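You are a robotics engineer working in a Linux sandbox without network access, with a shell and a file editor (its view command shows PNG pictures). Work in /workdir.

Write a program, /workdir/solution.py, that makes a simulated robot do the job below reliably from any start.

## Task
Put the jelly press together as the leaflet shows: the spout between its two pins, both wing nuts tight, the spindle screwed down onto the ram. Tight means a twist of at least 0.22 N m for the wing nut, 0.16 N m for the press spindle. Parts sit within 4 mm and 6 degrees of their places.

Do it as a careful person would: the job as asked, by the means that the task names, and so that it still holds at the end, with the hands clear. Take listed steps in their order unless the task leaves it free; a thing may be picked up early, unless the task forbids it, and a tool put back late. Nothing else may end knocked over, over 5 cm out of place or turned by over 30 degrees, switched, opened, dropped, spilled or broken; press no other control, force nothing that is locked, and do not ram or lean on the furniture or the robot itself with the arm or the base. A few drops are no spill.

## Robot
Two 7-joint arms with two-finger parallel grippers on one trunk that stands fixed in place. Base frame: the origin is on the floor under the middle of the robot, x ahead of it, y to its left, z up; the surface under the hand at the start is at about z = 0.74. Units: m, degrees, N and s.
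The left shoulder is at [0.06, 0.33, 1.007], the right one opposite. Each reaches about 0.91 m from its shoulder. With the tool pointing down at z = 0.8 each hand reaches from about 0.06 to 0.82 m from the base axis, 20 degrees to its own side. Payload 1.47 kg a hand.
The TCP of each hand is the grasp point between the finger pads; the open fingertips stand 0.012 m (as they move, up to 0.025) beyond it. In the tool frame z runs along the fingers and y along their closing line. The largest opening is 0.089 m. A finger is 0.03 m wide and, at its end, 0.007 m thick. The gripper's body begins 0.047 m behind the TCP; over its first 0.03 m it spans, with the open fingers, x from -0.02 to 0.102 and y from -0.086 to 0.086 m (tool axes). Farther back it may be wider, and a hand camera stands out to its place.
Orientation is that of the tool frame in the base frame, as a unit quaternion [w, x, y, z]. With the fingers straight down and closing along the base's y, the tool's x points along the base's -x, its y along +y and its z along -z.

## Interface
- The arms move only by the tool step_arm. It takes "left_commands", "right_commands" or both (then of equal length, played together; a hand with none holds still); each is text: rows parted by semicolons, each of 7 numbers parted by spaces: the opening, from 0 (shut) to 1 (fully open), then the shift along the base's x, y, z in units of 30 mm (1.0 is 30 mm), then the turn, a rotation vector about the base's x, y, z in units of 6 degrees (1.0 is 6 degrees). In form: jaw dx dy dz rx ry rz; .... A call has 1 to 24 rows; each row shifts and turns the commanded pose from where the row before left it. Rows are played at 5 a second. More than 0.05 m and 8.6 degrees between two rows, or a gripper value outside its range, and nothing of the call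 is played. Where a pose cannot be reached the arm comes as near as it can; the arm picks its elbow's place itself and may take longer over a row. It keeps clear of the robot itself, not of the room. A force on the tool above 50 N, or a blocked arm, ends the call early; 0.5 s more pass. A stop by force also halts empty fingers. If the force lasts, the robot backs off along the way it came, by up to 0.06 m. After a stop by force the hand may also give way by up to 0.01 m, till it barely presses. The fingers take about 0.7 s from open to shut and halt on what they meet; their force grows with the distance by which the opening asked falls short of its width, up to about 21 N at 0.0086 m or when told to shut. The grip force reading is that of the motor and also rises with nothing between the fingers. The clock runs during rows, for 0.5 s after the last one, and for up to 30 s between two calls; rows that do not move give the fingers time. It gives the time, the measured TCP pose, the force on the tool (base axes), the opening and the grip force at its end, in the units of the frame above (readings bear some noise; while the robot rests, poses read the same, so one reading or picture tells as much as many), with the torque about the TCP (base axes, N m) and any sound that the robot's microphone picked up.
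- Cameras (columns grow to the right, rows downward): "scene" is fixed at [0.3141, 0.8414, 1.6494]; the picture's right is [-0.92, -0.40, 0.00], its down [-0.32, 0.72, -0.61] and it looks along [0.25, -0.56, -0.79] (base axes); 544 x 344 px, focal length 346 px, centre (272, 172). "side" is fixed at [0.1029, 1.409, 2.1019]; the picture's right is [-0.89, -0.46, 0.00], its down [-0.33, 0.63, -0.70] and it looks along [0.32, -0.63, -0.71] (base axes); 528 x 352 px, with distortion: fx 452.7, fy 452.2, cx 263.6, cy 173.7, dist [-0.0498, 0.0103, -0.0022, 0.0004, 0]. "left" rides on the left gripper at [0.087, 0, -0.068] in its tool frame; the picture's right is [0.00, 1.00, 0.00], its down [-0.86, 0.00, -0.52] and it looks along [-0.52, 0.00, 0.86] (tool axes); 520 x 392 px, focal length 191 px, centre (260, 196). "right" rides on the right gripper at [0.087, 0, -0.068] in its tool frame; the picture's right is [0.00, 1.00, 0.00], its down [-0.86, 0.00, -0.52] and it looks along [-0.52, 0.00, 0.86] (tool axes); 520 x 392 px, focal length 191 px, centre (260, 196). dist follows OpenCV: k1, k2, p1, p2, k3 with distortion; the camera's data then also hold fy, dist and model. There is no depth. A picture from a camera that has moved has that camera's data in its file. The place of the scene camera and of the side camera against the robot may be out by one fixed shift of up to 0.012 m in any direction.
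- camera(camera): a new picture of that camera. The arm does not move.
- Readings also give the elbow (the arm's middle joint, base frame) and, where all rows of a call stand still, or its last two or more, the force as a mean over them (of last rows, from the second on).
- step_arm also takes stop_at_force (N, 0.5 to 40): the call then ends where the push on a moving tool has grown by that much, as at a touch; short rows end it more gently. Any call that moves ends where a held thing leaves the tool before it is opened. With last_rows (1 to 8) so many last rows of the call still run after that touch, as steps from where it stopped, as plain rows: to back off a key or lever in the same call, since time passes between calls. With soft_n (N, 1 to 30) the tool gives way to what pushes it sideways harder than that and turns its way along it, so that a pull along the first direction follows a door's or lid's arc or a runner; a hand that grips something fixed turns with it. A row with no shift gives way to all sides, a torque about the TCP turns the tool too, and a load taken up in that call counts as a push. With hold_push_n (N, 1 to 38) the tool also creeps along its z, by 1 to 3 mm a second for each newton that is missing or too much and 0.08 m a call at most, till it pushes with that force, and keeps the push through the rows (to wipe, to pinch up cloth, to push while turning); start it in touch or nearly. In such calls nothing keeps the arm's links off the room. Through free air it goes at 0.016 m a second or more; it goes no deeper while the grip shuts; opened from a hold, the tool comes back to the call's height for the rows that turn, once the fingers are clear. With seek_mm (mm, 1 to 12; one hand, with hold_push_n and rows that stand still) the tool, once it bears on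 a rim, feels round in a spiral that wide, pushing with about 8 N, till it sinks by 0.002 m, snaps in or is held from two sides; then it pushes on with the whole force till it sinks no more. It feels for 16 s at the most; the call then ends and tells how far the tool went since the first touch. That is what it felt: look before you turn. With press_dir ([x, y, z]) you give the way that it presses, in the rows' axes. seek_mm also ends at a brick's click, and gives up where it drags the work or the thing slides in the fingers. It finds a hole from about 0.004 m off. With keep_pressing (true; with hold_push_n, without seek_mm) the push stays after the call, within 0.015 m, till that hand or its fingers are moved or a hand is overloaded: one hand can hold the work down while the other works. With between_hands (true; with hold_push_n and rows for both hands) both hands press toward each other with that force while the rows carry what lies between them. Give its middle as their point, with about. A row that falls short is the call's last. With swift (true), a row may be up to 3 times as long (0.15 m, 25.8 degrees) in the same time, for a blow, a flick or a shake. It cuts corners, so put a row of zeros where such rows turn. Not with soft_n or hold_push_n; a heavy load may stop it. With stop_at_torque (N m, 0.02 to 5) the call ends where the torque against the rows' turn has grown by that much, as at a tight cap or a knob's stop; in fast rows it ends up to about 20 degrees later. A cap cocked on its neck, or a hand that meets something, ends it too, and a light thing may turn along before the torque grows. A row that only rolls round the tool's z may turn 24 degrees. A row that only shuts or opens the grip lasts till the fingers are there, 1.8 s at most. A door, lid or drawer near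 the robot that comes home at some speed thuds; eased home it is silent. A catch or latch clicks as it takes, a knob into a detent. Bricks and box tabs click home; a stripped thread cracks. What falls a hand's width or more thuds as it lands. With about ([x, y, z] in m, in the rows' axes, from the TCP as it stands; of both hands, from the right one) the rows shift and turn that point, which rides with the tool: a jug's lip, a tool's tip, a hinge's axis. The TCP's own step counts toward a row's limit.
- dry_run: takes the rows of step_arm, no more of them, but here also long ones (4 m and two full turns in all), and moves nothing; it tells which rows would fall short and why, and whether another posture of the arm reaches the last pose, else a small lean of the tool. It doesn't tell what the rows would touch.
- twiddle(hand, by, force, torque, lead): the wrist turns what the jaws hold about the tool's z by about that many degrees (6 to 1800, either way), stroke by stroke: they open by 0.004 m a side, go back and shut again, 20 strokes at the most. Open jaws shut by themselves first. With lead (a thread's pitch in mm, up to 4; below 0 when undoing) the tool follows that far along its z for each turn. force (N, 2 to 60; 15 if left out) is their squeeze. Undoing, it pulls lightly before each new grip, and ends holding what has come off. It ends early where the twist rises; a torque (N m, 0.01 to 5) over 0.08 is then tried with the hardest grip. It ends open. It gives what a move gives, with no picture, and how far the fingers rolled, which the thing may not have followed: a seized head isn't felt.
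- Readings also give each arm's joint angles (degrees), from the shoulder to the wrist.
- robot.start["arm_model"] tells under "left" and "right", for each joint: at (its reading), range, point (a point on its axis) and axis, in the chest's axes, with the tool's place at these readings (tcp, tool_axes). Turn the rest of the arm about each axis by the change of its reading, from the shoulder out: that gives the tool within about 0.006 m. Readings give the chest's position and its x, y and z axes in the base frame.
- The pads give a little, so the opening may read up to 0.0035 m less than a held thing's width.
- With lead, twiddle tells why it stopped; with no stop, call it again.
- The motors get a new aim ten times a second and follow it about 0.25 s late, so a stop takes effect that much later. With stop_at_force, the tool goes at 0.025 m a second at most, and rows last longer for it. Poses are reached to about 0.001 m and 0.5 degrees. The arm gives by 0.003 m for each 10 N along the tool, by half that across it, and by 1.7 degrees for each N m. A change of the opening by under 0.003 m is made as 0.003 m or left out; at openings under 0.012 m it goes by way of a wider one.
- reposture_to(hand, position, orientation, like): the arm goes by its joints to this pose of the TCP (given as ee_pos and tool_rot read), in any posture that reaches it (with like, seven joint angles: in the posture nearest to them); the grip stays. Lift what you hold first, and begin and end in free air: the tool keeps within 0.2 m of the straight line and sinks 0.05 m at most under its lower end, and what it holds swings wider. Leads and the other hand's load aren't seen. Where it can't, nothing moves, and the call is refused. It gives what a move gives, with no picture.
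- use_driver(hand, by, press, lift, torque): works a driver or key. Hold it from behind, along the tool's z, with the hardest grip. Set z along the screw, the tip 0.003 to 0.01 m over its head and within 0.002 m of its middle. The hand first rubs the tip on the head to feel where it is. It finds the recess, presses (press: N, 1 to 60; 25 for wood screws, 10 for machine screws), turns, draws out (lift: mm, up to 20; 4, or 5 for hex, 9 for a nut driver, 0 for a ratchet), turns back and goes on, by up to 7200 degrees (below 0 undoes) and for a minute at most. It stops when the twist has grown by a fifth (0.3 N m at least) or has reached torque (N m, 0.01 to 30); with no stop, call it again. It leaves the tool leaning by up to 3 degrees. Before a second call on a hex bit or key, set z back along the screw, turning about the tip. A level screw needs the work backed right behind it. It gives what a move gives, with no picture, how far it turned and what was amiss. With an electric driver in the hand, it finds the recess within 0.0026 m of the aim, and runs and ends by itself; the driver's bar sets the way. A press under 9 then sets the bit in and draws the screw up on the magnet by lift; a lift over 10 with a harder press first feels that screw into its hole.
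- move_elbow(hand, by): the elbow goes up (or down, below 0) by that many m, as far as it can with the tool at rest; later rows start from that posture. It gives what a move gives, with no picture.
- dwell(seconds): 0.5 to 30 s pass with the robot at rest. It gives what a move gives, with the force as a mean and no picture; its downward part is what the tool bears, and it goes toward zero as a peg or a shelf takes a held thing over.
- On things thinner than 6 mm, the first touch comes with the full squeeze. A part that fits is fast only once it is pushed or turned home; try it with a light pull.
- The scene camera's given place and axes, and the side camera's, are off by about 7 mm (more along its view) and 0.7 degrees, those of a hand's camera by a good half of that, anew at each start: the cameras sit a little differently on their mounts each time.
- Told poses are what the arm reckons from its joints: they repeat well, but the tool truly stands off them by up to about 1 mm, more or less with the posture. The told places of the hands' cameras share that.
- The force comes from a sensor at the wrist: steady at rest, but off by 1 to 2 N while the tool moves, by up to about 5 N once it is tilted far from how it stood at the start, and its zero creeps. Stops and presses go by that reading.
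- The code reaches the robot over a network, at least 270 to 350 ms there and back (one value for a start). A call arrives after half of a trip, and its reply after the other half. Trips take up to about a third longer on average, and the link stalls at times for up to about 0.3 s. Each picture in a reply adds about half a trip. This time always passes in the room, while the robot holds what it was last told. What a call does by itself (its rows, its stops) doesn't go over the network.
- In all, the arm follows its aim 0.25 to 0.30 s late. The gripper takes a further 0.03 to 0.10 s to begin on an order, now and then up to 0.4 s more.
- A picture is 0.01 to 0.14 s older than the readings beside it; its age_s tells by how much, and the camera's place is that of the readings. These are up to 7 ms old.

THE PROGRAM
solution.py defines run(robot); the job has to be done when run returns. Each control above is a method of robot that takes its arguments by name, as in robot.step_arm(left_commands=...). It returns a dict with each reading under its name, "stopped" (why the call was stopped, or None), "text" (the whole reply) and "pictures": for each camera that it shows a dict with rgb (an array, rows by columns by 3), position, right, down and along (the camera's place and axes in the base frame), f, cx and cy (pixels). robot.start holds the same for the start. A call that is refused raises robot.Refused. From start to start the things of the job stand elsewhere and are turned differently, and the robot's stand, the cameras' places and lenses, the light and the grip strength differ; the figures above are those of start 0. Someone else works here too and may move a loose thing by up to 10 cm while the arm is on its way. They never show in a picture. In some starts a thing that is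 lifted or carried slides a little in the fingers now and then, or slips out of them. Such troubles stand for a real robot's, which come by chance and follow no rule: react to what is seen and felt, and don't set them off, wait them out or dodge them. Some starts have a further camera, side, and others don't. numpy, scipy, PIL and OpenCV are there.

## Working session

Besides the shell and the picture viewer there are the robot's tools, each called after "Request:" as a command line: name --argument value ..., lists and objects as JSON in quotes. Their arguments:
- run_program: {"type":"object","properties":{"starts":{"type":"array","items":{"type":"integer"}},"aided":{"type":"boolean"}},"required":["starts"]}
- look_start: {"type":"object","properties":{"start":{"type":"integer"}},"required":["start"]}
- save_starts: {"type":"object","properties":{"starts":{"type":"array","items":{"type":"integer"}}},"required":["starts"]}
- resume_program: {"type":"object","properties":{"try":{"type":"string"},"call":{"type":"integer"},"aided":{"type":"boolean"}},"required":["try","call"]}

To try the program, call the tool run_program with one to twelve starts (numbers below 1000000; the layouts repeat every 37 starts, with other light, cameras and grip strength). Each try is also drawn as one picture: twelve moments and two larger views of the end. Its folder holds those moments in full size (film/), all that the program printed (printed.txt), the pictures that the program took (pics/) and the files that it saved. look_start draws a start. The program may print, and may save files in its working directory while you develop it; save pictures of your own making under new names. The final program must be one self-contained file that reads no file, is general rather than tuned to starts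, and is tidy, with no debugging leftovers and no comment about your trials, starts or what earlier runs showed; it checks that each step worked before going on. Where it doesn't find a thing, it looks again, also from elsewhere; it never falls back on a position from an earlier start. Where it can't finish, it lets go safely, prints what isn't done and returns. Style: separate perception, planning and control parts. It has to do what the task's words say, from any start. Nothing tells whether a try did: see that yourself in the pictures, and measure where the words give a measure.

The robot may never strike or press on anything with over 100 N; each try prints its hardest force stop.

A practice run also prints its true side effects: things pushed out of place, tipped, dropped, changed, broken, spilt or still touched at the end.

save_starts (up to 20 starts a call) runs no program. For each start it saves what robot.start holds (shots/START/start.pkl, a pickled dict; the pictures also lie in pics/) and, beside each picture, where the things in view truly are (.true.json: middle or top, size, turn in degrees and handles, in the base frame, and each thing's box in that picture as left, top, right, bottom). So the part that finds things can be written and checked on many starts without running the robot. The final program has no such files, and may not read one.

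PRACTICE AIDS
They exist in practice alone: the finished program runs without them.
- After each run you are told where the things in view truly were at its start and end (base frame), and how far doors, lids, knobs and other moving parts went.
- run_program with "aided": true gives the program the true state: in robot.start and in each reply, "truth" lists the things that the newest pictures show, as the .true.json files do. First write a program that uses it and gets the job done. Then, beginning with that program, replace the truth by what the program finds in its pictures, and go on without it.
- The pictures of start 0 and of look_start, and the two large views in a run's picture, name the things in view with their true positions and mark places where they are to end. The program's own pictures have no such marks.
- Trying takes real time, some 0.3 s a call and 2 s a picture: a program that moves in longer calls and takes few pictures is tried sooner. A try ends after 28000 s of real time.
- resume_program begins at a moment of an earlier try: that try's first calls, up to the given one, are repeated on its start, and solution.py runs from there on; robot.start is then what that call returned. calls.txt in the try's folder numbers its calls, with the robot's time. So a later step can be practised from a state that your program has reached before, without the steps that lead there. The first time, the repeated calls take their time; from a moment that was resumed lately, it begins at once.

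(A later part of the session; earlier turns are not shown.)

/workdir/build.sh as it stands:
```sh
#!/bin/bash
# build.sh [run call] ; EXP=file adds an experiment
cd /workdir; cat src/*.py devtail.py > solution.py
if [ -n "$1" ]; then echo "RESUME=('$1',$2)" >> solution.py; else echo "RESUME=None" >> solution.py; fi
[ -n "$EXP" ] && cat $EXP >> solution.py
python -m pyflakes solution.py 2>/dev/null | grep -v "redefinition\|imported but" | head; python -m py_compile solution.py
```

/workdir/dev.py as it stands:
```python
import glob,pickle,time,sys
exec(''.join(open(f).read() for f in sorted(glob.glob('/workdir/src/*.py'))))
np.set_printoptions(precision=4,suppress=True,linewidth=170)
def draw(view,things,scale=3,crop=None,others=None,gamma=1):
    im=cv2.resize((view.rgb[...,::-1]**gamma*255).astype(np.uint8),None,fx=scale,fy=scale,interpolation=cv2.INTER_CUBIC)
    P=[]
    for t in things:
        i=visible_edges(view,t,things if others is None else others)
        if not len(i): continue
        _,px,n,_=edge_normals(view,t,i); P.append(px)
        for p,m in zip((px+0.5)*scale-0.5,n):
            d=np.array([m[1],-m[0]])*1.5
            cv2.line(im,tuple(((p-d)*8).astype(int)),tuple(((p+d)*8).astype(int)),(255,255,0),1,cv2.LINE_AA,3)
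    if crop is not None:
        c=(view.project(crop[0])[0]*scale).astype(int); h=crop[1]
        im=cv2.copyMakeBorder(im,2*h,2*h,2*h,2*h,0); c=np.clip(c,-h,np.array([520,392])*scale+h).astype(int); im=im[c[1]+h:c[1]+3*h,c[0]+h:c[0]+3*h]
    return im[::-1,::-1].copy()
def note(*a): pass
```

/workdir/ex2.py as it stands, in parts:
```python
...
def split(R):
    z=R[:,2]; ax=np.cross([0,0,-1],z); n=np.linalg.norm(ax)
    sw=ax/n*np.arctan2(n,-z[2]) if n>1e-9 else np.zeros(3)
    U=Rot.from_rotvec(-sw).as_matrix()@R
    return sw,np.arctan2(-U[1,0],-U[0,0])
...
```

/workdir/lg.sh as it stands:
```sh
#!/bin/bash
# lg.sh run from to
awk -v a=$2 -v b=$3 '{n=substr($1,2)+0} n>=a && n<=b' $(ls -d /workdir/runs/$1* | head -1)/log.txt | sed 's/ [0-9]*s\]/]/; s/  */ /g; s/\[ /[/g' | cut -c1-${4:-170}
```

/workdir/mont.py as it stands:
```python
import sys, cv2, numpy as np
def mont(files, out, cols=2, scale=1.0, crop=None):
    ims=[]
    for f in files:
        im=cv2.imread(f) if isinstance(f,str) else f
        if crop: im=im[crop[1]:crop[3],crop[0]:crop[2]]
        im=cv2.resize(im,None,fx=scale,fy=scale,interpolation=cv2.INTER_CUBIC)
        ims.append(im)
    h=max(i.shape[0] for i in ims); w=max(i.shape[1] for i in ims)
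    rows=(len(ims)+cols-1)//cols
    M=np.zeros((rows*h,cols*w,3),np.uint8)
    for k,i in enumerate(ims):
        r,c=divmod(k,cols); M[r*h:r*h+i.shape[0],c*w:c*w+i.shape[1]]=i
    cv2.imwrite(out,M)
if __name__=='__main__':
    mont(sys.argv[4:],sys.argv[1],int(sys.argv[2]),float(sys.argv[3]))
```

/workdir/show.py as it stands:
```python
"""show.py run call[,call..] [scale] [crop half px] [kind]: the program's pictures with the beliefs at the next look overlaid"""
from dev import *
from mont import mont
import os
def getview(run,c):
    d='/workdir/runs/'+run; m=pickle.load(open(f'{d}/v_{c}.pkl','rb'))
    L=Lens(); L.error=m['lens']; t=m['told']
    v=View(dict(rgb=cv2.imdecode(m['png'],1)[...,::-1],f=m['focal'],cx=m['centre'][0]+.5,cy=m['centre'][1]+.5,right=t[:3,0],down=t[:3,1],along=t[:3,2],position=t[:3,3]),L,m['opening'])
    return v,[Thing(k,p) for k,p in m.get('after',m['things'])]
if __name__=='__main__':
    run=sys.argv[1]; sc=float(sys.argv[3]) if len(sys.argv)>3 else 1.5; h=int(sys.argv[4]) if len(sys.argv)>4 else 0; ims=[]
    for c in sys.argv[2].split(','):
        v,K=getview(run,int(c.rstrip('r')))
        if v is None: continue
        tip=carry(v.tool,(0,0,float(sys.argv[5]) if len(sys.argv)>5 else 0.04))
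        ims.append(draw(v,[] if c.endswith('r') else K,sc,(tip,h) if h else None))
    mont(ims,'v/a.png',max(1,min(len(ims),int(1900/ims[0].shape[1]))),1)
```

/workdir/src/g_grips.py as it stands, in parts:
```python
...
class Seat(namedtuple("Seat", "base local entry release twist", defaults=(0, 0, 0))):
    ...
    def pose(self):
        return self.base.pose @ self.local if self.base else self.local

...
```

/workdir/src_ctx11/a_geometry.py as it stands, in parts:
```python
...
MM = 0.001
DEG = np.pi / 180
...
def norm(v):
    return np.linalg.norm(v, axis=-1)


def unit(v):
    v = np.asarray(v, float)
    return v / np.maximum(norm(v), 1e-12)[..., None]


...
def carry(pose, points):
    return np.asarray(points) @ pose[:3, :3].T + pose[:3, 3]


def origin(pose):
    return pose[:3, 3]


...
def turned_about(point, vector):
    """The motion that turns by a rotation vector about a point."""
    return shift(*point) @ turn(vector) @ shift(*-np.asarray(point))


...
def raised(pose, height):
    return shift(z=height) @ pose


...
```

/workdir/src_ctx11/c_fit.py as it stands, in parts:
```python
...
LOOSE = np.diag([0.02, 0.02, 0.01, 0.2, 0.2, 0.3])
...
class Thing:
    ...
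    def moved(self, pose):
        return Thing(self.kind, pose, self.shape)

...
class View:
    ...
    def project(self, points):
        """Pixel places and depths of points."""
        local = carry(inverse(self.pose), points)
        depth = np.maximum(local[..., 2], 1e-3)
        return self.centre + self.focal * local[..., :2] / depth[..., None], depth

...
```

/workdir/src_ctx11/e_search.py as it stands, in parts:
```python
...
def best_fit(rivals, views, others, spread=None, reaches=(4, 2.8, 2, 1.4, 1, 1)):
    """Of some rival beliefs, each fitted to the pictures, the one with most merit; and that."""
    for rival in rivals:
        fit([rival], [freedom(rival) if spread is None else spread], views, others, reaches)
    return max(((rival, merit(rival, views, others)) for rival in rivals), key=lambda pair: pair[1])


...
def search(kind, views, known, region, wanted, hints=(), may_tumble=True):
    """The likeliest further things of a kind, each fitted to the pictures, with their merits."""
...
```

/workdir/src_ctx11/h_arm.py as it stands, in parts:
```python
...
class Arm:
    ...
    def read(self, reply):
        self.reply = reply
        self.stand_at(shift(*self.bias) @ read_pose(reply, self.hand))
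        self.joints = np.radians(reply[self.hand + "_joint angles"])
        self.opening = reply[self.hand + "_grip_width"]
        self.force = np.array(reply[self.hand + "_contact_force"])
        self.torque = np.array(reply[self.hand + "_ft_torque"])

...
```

```bash
cd /workdir && ./lg.sh 042_start363 30 125 190 | grep -v " \. [lr] \|CHECKP\|relaxed" | head -50
```

```text
[43] found stand [((0.51), ([0.624, 0.323, 0.845]), 0)]
[43] found yoke [((0.35), ([0.438, 0.299, 0.751]), 0)]
[43] found ring [((0.48), ([0.708, 0.532, 0.749]), 0)]
[43] found rack [((0.47), ([0.495, 0.037, 0.751]), 0)]
[43] found board [((0.49), ([0.637, -0.129, 0.758]), 0)]
[43] found hoop [((0.34), ([0.725, 0.073, 0.748]), 0), ((0.14), ([1.027, -0.205, 0.748]), 0)]
[43] found pan [((0.49), ([0.518, 0.67 , 0.75 ]), 0)]
[43] found stave [((0.66), ([0.47 , -0.135, 0.788]), 0), ((0.62), ([0.493, 0.17 , 0.788]), 0), ((0.61), ([0.41 , -0.166, 0.788]), 0), ((0.6), ([0.433, -0.094, 0.788]), 0), ((0.57), ([0.546, 
[43] found ram [((0.65), ([0.755, 0.765, 0.788]), 0)]
[43] found spindle [((0.54), ([0.762, -0.07 , 0.764]), 90), ((0.04), ([0.725, -0.104, 0.788]), 0)]
[43] found washer [((0.74), ([0.64 , -0.13 , 0.758]), 0), ((0.74), ([0.68 , -0.118, 0.758]), 0)]
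[54] press 0.640 0.640 [-0.123 -0.155 0. ]
[54] PINS [0.674 0.134]
[58] TAKE left pan [0.517 0.672 0.75 ] tilt 0 lean 0 width 0.006 opening 0.028
[60] confirm pan 0.700 [-0.168 0.117 0. ] 0.700 [-0.193 0.151 0. ] [0. 0. -0.152]
[63] confirm pan 0.050 [-0.018 0.067 0. ] 0.050 [0.189 0.407 0. ] [0. 0. -0.477]
[63] LOST the pan is not where it was
[70] found pan [((0.54), ([0.556, 0.646, 0.75 ]), 0)]
[70] TAKE left pan [0.556 0.646 0.75 ] tilt 0 lean 0 width 0.006 opening 0.028
[72] confirm pan 0.500 [0.185 0.112 0. ] 0.500 [0.317 0.189 0. ] [0. 0. -0.699]
[75] confirm pan 0.400 [0.1 -0.134 0. ] 0.400 [0.111 -0.15 0. ] [0. 0. -0.029]
[84] inhand pan 0.200 0.350 [-1. 1.5 3.5] [1.2 -0.5 0.8] MOVED
[87] inhand pan 0.360 0.360 [0.1 -0. 0.4] [0.3 -0.2 -0.1] 
[87] confirm stand 0.420 [-0.179 -0.028 -0. ] 0.430 [-0.497 0.116 -0.204] [0. 0. 0.]
[87] off [81.941 68.727 152.054] [0.618 0.491 0.242]
[90] inhand pan 0.340 0.340 [0. 0. 0.] [0. -0.1 -0. ] 
[90] confirm stand 0.390 [0.02 -0.111 -0. ] 0.390 [0.084 -0.201 -0.094] [0. 0. 0.]
[90] off [13.75 11.848 26.151] [0.175 -0.007 -0.167]
[93] inhand pan 0.340 0.340 [-0. 0. 0.] [0. -0. -0.] 
[93] confirm stand 0.380 [0.07 0.02 -0. ] 0.370 [0.087 -0.003 -0.071] [0. 0. 0.]
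[93] off [6.24 4.981 12.707] [-0.246 -0.007 0.076]
[96] LEFT 3.289
[99] confirm pan 0.180 [0.004 -0.001 0. ] 0.250 [0.925 -0.756 -0.277] [1.042 0.361 -1.004]
[99] SEATED pan True [0.633 1.092 0.001] [-0.298 1.062 -1.004]
[99] TAKE left ring [0.709 0.534 0.749] tilt 0 lean 0 width 0.024 opening 0.046
[102] confirm ring 0.620 [-0.334 -0.14 0. ] 0.620 [-0.348 -0.143 0. ] [0. 0. -0.119]
[105] confirm ring 0.660 [0.38 -0.306 0. ] 0.660 [0.39 -0.313 0. ] [0. 0. -0.036]
[110] inhand ring 0.770 0.780 [-0.1 0.1 -0.4] [0.1 0.1 0.2] 
[113] inhand ring 0.780 0.780 [-0. 0. 0.] [0.1 -0. -0. ] 
[113] confirm pan 0.270 [0.323 -0.242 0.002] 0.350 [0.911 -0.676 1.22 ] [0. 0. -0.11]
[113] off [-0.939 -0.91 77.865] [0.312 0.173 -0.053]
[116] inhand ring 0.760 0.760 [0. -0. -0.] [0. 0. 0.] 
[116] confirm pan 0.250 [-0.32 0.108 0.001] 0.270 [-0.267 0.286 0.351] [0. 0. 0.602]
[116] off [0.491 0.369 27.977] [-0.051 0.017 -0.307]
[119] inhand ring 0.780 0.790 [0. -0. -0.] [0. 0. 0.] 
[119] confirm pan 0.210 [-0.171 -0.068 -0.001] 0.300 [-1.203 -1.079 -2.361] [0. 0. -0.766]
[119] off [-0.96 1.312 15.495] [0.056 0.111 0.428]
[121] LEFT 13.669
[124] LEFT 15.184
```

```bash
cd /workdir && export OMP_NUM_THREADS=1 && python show.py 042_start358 443r,449r,451r 2.4 130 0.05 && cp v/a.png v/b.png && python show.py 042_start363 65,67,69,72,75,99 1.2
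```

```text
Traceback (most recent call last):
  File "/workdir/show.py", line 13, in <module>
    v,K=getview(run,int(c.rstrip('r')))
        ~~~~~~~^^^^^^^^^^^^^^^^^^^^^^^^
  File "/workdir/show.py", line 6, in getview
    d='/workdir/runs/'+run; m=pickle.load(open(f'{d}/v_{c}.pkl','rb'))
                                          ~~~~^^^^^^^^^^^^^^^^^^^^^^^
FileNotFoundError: [Errno 2] No such file or directory: '/workdir/runs/042_start363/v_69.pkl'
```

```bash
cd /workdir && export OMP_NUM_THREADS=1 && ls runs/042_start363/v_{6,7}?.pkl | tr '\n' ' '; python show.py 042_start363 65,67,70,72,75,99 1.2
```

```text
runs/042_start363/v_60.pkl runs/042_start363/v_63.pkl runs/042_start363/v_65.pkl runs/042_start363/v_67.pkl runs/042_start363/v_70.pkl runs/042_start363/v_72.pkl runs/042_start363/v_75.pkl 
```

View /workdir/v/b.png

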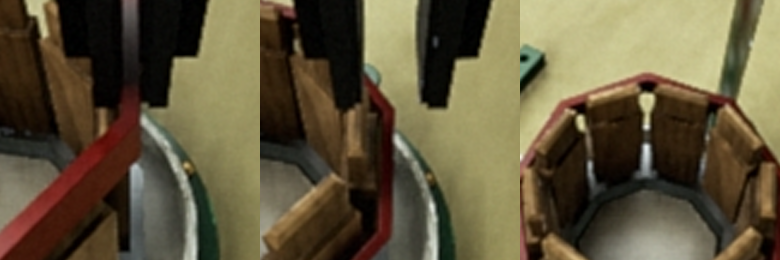

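View /workdir/v/a.png

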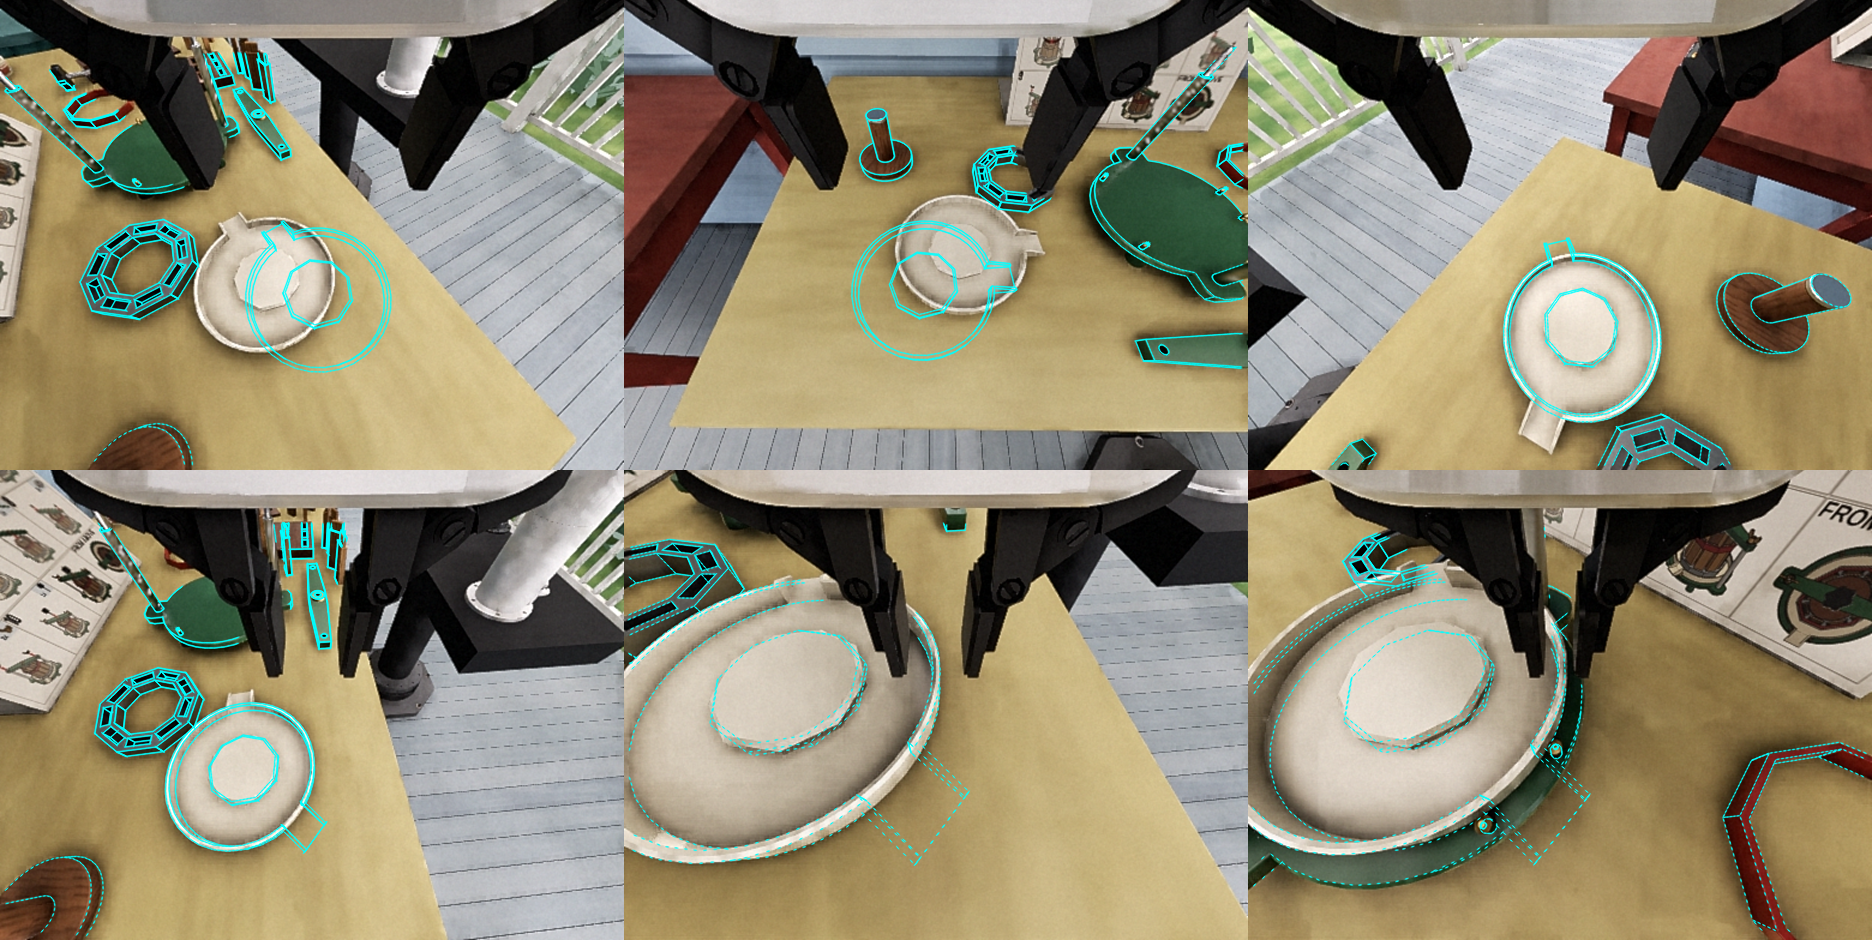

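```bash
cd /workdir && export OMP_NUM_THREADS=1 && cat > q7.py <<'E'
import sys; sys.argv=['x']
from show import *
ims=[]
for run,c,fl in (('042_start358',443,0),('042_start358',449,0),('042_start358',451,0),('042_start358',453,0)):
    v,K=getview(run,c); ring=[t for t in K if t.kind=='ring'][0]
    p=view_c=carry(ring.pose,(0,0,0.075)); px=v.project(p)[0]
    s=0.085*v.focal/v.project(p)[1]
    M=np.array([[230/s,0,230-px[0]*230/s],[0,230/s,230-px[1]*230/s]])
    ims.append(cv2.warpAffine((np.clip(v.rgb*1.5,0,1)*255).astype(np.uint8),M,(460,460),flags=cv2.INTER_CUBIC))
cv2.imwrite('v/c.png',np.hstack(ims)[...,::-1])
E
python q7.py
```

```text
(no output)
```

View /workdir/v/c.png

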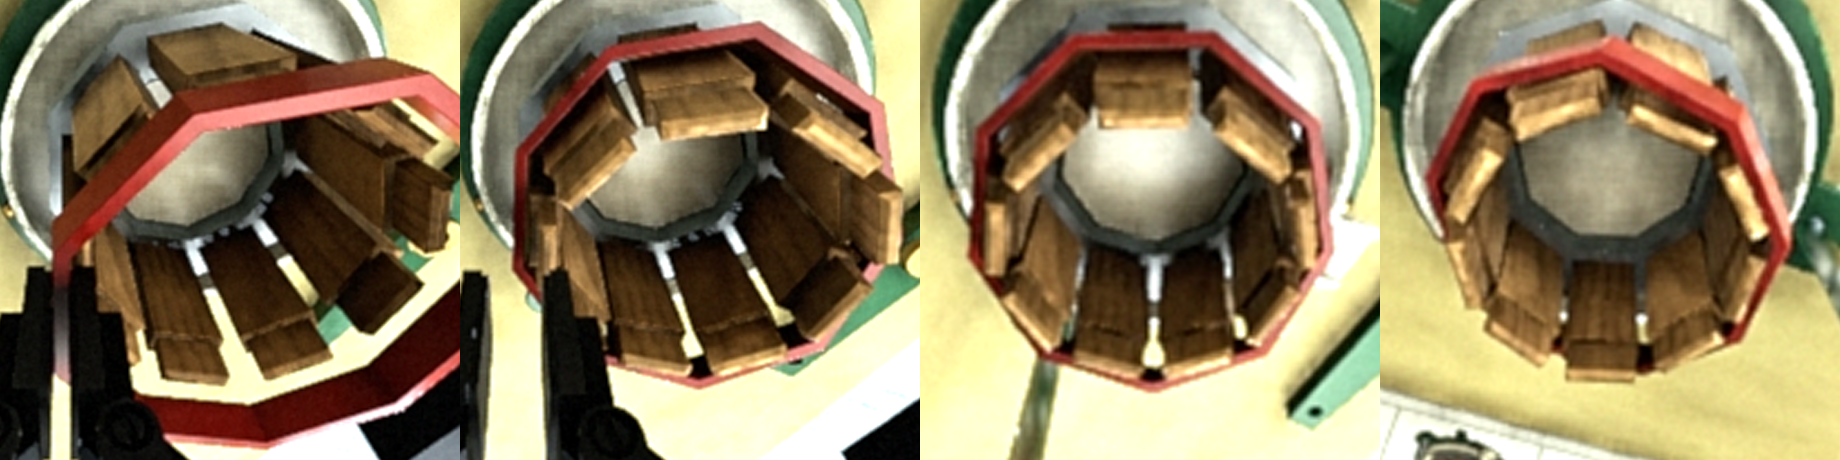

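```bash
cd /workdir && export OMP_NUM_THREADS=1 && cat > q8.py <<'E'
import sys; sys.argv=['x']
from show import *
import glob,re
for run,c0 in (('042_start358',449),('040_start342',None)):
    L=open('runs/%s/log.txt'%run).read()
    c0=int(re.search(r'\[(\d+) \d+s\] SEATED hoop',L).group(1))
    cs=sorted(int(f.split('_')[-1][:-4]) for f in glob.glob('runs/%s/v_*.pkl'%run)); cs=[c for c in cs if c>=c0][:4]
    V=[getview(run,c) for c in cs]; K=V[0][1]; views=[v for v,_ in V]
    hoop=[t for t in K if t.kind=='hoop'][0]; others=[t for t in K if t is not hoop]
    grip=unit((origin(views[0].tool)-hoop.middle)*(1,1,0)); side=np.cross(Z,grip)
    R=[hoop.moved(turned_about(hoop.middle,a*side*DEG+b*grip*DEG)@raised(hoop.pose,-d*MM)) for d in (10,14,18) for a in (-8,0,8) for b in (-6,0,6)]
    best,val=best_fit(R,views,others,LOOSE)
    print(run,cs,round(val,2),'dz',(best.middle-hoop.middle)[2]/MM,'along grip',(best.middle-hoop.middle)@grip/MM,'near side higher by',-best.pose[:3,2]@grip*124,'side',-best.pose[:3,2]@side*124)
E
python q8.py; for r in runs/04[012]*; do grep -B12 "SEATED hoop" $r/log.txt | grep -A3 "^.*LEFT\|NOPE" | python3 -c "
import sys,re
L=sys.stdin.read().split('\n')
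F=[re.search(r'F \[(.*?)\]',l).group(1) for l in L if ' F [' in l]
print('$r'[5:],F[:3], re.search(r'g\d+',''.join(L)).group(0) if F else '')"; done | head -32
```

```text
042_start358 [449, 451, 453, 458] 0.2 dz -15.2409788429555 along grip 0.1434683221563845 near side higher by -1.79372877404537 side 17.16427239788457
040_start342 [444, 446, 448, 450] 0.2 dz -15.768935634183023 along grip -0.31624337169382394 near side higher by -0.5678756168361583 side 2.275497295398308
040_start336 ['0.0, 0.4, -1.3', '0.0, 0.4, -0.4', '-0.1, 0.1, -0.1'] g26
040_start337 ['0.0, -0.4, -0.6', '-0.1, -0.2, 0.1', '-0.1, -0.3, 0.1'] g26
040_start338 [] 
040_start341 ['-0.1, 0.0, -0.8', '-0.2, 0.0, 0.3', '0.0, -0.1, 0.2'] g26
040_start342 ['-0.5, 0.2, -0.2', '-0.5, 0.2, 0.5', '-0.4, 0.0, 0.3'] g26
040_start343 ['-0.4, 0.3, -0.9', '-0.4, 0.3, -0.3', '-0.3, 0.4, -0.5'] g24
040_start344 ['0.2, 0.4, -0.9', '0.1, 0.4, -0.2', '0.3, 0.3, -0.5'] g22
040_start351 ['-0.7, -0.2, -2.0', '-0.6, -0.3, -1.1', '-0.8, -0.1, -1.0'] g26
040_start354 ['0.5, 0.3, -1.6', '0.5, 0.4, -0.9', '0.4, 0.8, -0.8'] g26
040_start357 ['0.0, -0.4, -0.6', '-0.1, -0.3, 0.2', '-0.1, -0.6, -0.2'] g26
041_start336 ['-0.2, -0.1, -1.3', '-0.3, 0.0, -0.4', '0.0, 0.1, -0.5'] g26
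041_start338 ['-0.1, 0.4, -0.5', '0.0, 0.5, 0.4', '0.2, 0.6, -0.2'] g19
041_start342 ['-0.3, 0.0, -0.6', '-0.2, -0.3, -0.2', '-0.6, 0.2, -0.1'] g26
041_start345 ['-1.1, 0.1, -0.1', '-1.1, -0.1, 0.8', '-1.0, 0.3, 0.6'] g26
041_start348 ['0.0, 0.4, -1.0', '0.1, 0.4, -0.1', '-0.1, 0.2, -0.1'] g26
041_start355 ['-0.4, 0.5, -0.3', '-0.1, 0.4, 0.1', '0.0, 0.6, 0.0'] g27
041_start357 ['0.0, -0.7, -1.1', '-0.1, -0.7, -0.4', '-0.1, -0.6, -0.1'] g26
041_start361 ['0.4, -0.1, 0.5', '0.2, -0.1, 0.9', '-0.1, -0.1, 0.7'] g25
041_start364 ['-0.2, -0.2, -0.3', '-0.4, -0.3, 0.6', '-0.5, -0.5, 0.3'] g26
041_start368 ['0.5, -0.1, -1.2', '0.4, -0.1, -0.5', '0.6, 0.1, -0.4'] g26
042_start335 ['1.0, -0.7, -0.9', '0.8, -0.7, -0.3', '0.8, -0.7, -0.5'] g20
042_start339 ['0.6, -1.0, -0.7', '0.7, -0.9, 0.0', '0.7, -0.9, 0.0'] g22
042_start342 ['0.0, 0.1, -0.7', '-0.1, 0.1, 0.0', '-0.3, -0.1, 0.1'] g26
042_start346 ['-0.1, 0.0, -1.1', '0.1, -0.2, -0.2', '0.0, -0.1, -0.4'] g23
042_start353 ['-0.3, -0.3, -1.1', '-0.1, -0.5, -0.3', '-0.3, -0.3, -0.5'] g26
042_start358 ['0.4, 0.2, -1.2', '0.5, 0.1, -0.4', '0.3, 0.0, -0.9'] g21
042_start361 ['0.1, -0.2, 0.1', '0.3, -0.3, 0.9', '0.3, -0.3, 0.8'] g25
042_start362 ['0.6, 0.1, 0.2', '0.6, 0.0, 1.1', '0.6, 0.0, 0.8'] g26
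042_start363 [] 
042_start365 ['0.3, 0.0, -0.9', '0.3, 0.1, 0.0', '0.2, 0.1, 0.2'] g26
```

```bash
cd /workdir && cat > hx.sh <<'E'
#!/bin/bash
# hx.sh along lateral tip down
cat > /workdir/solution.py <<P
import numpy as np
def run(robot):
    a,b,t,d=$1,$2,$3,$4
    ac=np.array([-0.927,-0.374,0]); lat=np.cross([0,0,1],ac)
    rv=lat*t; sh=ac*a+lat*b+np.cross(np.radians(rv),[0,0,31.])-[0,0,d]
    def row(j,s,r): return "%f %f %f %f %f %f %f"%(j,*(s/30),*(r/6))
    z=np.zeros(3)
    r=robot.step_arm(left_commands=";".join([row(0,sh/2,rv/2)]*2+[row(0,z,z)]*4)); print(r["left_ee_pos"],r["left_contact_force"])
    robot.step_arm(left_commands=";".join([row(0.157,z,z)]*3))
    robot.step_arm(left_commands=";".join([row(0.157,np.array([0,0,10.]),z)]*3))
P
E
chmod +x hx.sh; cp solution.py sol_dev.py; ./hx.sh 1 0 5.6 0; grep -n "^44[4-7] " runs/042_start358/calls.txt | cut -c1-100
```

```text
444:444 1050.4 s step_arm
445:445 1053.3 s step_arm
446:446 1054.9 s step_arm
447:447 1056.6 s step_arm
```

Request:
resume_program --try "042_start358" --call 445

```text
start 358: the program ran to its end; ended at 1059 s after 3 calls; force stops 0; side effects: none; picture: runs/043_start358/film.png
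truly, at the start (base frame, m): jelly press stand middle [0.583, 0.192, 0.835], turned -89.0 degrees; juice pan middle [0.444, 0.543, 0.75], turned 67.0 degrees; socket ring middle [0.689, 0.44, 0.749], turned -77.0 degrees; oak stave middle [0.339, 0.085, 0.787], turned -55.0 degrees; oak stave middle [0.427, 0.037, 0.787], turned -19.0 degrees; oak stave middle [0.427, -0.304, 0.787], turned -121.0 degrees; oak stave middle [0.326, -0.06, 0.787], turned 127.0 degrees; oak stave middle [0.444, 0.154, 0.787], turned 82.0 degrees; oak stave middle [0.516, -0.084, 0.787], turned -108.0 degrees; oak stave middle [0.385, -0.096, 0.795], turned -90.0 degrees; oak stave middle [0.726, -0.105, 0.787], turned -113.0 degrees; oak stave middle [0.353, -0.303, 0.787], turned -164.0 degrees; basket hoop middle [0.612, -0.069, 0.748], turned -93.0 degrees; wooden ram middle [0.763, 0.619, 0.788], turned 122.0 degrees; press yoke middle [0.39, 0.191, 0.751], turned -92.0 degrees; thick washer middle [0.501, -0.2, 0.758], turned -90.0 degrees
truly, at the end (base frame, m): jelly press stand middle [0.583, 0.192, 0.835], turned -89.0 degrees; juice pan middle [0.569, 0.191, 0.782], turned -89.0 degrees; socket ring middle [0.586, 0.191, 0.785], turned -89.0 degrees; oak stave middle [0.61, 0.24, 0.828], turned -29.0 degrees; oak stave middle [0.573, 0.246, 0.827], turned -169.0 degrees; oak stave middle [0.528, 0.189, 0.827], turned 92.0 degrees; oak stave middle [0.54, 0.226, 0.827], turned 51.0 degrees; oak stave middle [0.575, 0.136, 0.827], turned -9.0 degrees; oak stave middle [0.613, 0.143, 0.827], turned -149.0 degrees; oak stave middle [0.542, 0.154, 0.827], turned -49.0 degrees; oak stave middle [0.636, 0.211, 0.828], turned 112.0 degrees; oak stave middle [0.637, 0.173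, 0.827], turned 71.0 degrees; basket hoop middle [0.585, 0.188, 0.865], turned -128.0 degrees; wooden ram middle [0.763, 0.619, 0.788], turned 122.0 degrees; press yoke middle [0.39, 0.191, 0.751], turned -92.0 degrees; thick washer middle [0.501, -0.2, 0.758], turned -90.0 degrees
[0.6372, 0.2119, 0.9012] [0.4, 0.3, -1.4]
```

```bash
cd /workdir && cat > hbase.py <<'E'
import numpy as np
Z=np.array([0,0,1.]); C=np.array([584.,191,0]); z3=np.zeros(3)
class A:
    def __init__(s,robot): s.r=robot; s.p=np.array([637.6,211.6,921.6]); s.j=14
    def mv(s,d,rv=z3,pace=10,**o):
        d=np.array(d,float); rv=np.array(rv,float); n=int(min(22,max(1,np.ceil(np.linalg.norm(d)/pace),np.ceil(np.linalg.norm(rv)/8.5))))
        row=lambda a,b:"%f %f %f %f %f %f %f"%(s.j/89,*(a/30),*(b/6))
        r=s.r.step_arm(left_commands=";".join([row(d/n,rv/n)]*n+[row(z3,z3)]*2),**o); s.p=np.array(r["left_ee_pos"])*1e3; s.F=r["left_contact_force"]; s.w=r["left_grip_width"]*1e3; s.st=r["stopped"]
    def to(s,p,**o): s.mv(np.array(p)-s.p,**o)
    def jaw(s,j): s.j=j; s.mv(z3)
    def say(s): print(s.p.round(1),s.F,round(s.w,1),(s.st or "")[:20])
    def pic(s): s.r.camera(camera="left")
def out(deg): return np.array([np.cos(np.radians(deg)),np.sin(np.radians(deg)),0])
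E
cat hbase.py > solution.py; cat >> solution.py <<'E'
def run(robot):
    a=A(robot); o=out(22)
    a.jaw(36); a.mv(C+o*50+Z*921-a.p,[-2.1,5.2,0.3]); a.to(C+o*50+Z*862,pace=5,stop_at_force=4); a.say(); a.pic()
    a.mv(-o*9,pace=1,stop_at_force=2); a.say()
    a.mv(Z*24,pace=1.5,hold_push_n=3,press_dir=(-o).tolist()); a.say(); a.pic()
    a.mv(o*6); a.mv(Z*60); a.jaw(89); a.mv(-o*50+Z*30); a.pic()
E
```

```text
(no output)
```

Request:
resume_program --try "042_start358" --call 449

```text
start 358: the program ran to its end; ended at 1083 s after 12 calls; force stops 0; side effects: none; picture: runs/044_start358/film.png
truly, at the start (base frame, m): jelly press stand middle [0.583, 0.192, 0.835], turned -89.0 degrees; juice pan middle [0.444, 0.543, 0.75], turned 67.0 degrees; socket ring middle [0.689, 0.44, 0.749], turned -77.0 degrees; oak stave middle [0.339, 0.085, 0.787], turned -55.0 degrees; oak stave middle [0.427, 0.037, 0.787], turned -19.0 degrees; oak stave middle [0.427, -0.304, 0.787], turned -121.0 degrees; oak stave middle [0.326, -0.06, 0.787], turned 127.0 degrees; oak stave middle [0.444, 0.154, 0.787], turned 82.0 degrees; oak stave middle [0.516, -0.084, 0.787], turned -108.0 degrees; oak stave middle [0.385, -0.096, 0.795], turned -90.0 degrees; oak stave middle [0.726, -0.105, 0.787], turned -113.0 degrees; oak stave middle [0.353, -0.303, 0.787], turned -164.0 degrees; basket hoop middle [0.612, -0.069, 0.748], turned -93.0 degrees; wooden ram middle [0.763, 0.619, 0.788], turned 122.0 degrees; press yoke middle [0.39, 0.191, 0.751], turned -92.0 degrees; thick washer middle [0.501, -0.2, 0.758], turned -90.0 degrees
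truly, at the end (base frame, m): jelly press stand middle [0.583, 0.192, 0.835], turned -89.0 degrees; juice pan middle [0.568, 0.191, 0.782], turned -89.0 degrees; socket ring middle [0.585, 0.191, 0.785], turned -89.0 degrees; oak stave middle [0.608, 0.237, 0.828], turned -29.0 degrees; oak stave middle [0.572, 0.243, 0.828], turned -169.0 degrees; oak stave middle [0.528, 0.189, 0.828], turned 91.0 degrees; oak stave middle [0.541, 0.224, 0.828], turned 51.0 degrees; oak stave middle [0.574, 0.138, 0.828], turned -9.0 degrees; oak stave middle [0.611, 0.145, 0.828], turned -149.0 degrees; oak stave middle [0.542, 0.155, 0.828], turned -49.0 degrees; oak stave middle [0.632, 0.21, 0.828], turned 111.0 degrees; oak stave middle [0.634, 0.174, 0.828], turned 71.0 degrees; basket hoop middle [0.583, 0.186, 0.848], turned -129.0 degrees; wooden ram middle [0.763, 0.619, 0.788], turned 122.0 degrees; press yoke middle [0.39, 0.191, 0.751], turned -92.0 degrees; thick washer middle [0.501, -0.2, 0.758], turned -90.0 degrees
[630.8 209.8 861.8] [0.5, 0.0, -0.6] 35.9 
[625.8 207.9 862.9] [1.5, 0.6, -0.9] 35.9 stopped in row 8 (le
[621.6 206.1 886.3] [2.5, 0.4, -0.9] 36.4
```

```bash
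cd /workdir && ls runs/044_start358/pics; cat > mp.py <<'E'
import sys,glob,cv2,numpy as np
fs=sorted(f for f in glob.glob('/workdir/runs/%s*/pics/*.png'%sys.argv[1]) if not f.split('/')[-1].startswith('000'))
x0,x1,y0,y1=map(int,sys.argv[2:6]) if len(sys.argv)>5 else (0,520,0,392)
ims=[cv2.resize(cv2.convertScaleAbs(cv2.imread(f)[y0:y1,x0:x1],alpha=1.5),None,fx=2,fy=2,interpolation=cv2.INTER_CUBIC) for f in fs[-4:]]
cv2.imwrite('/workdir/v/c.png',np.hstack(ims))
E
python mp.py 044 80 380 80 360
```

```text
503_left.json
503_left.png
507_left.json
507_left.png
510_left.json
510_left.png
515_left.json
515_left.png
```

View /workdir/v/c.png

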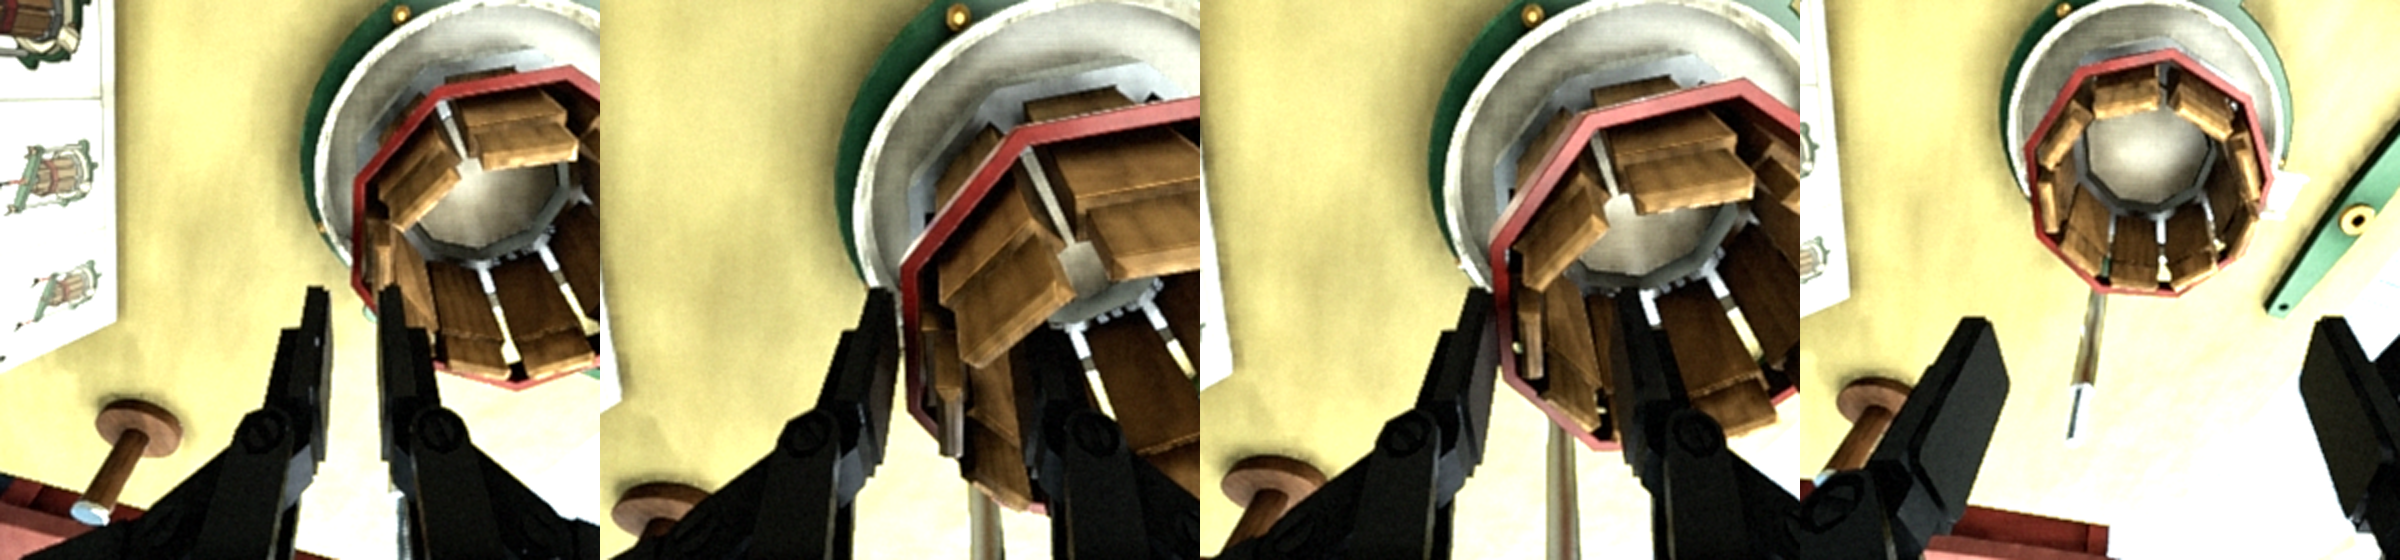

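```bash
cd /workdir && ./build.sh && wc -l src/*.py
```

```text
   232 src/a_geometry.py
   169 src/b_parts.py
   353 src/c_fit.py
    74 src/d_map.py
   338 src/e_search.py
   196 src/e_world.py
   193 src/f_route.py
   364 src/g_grips.py
    65 src/g_views.py
   123 src/h_arm.py
   351 src/i_hands.py
   188 src/j_job.py
  2646 total
```

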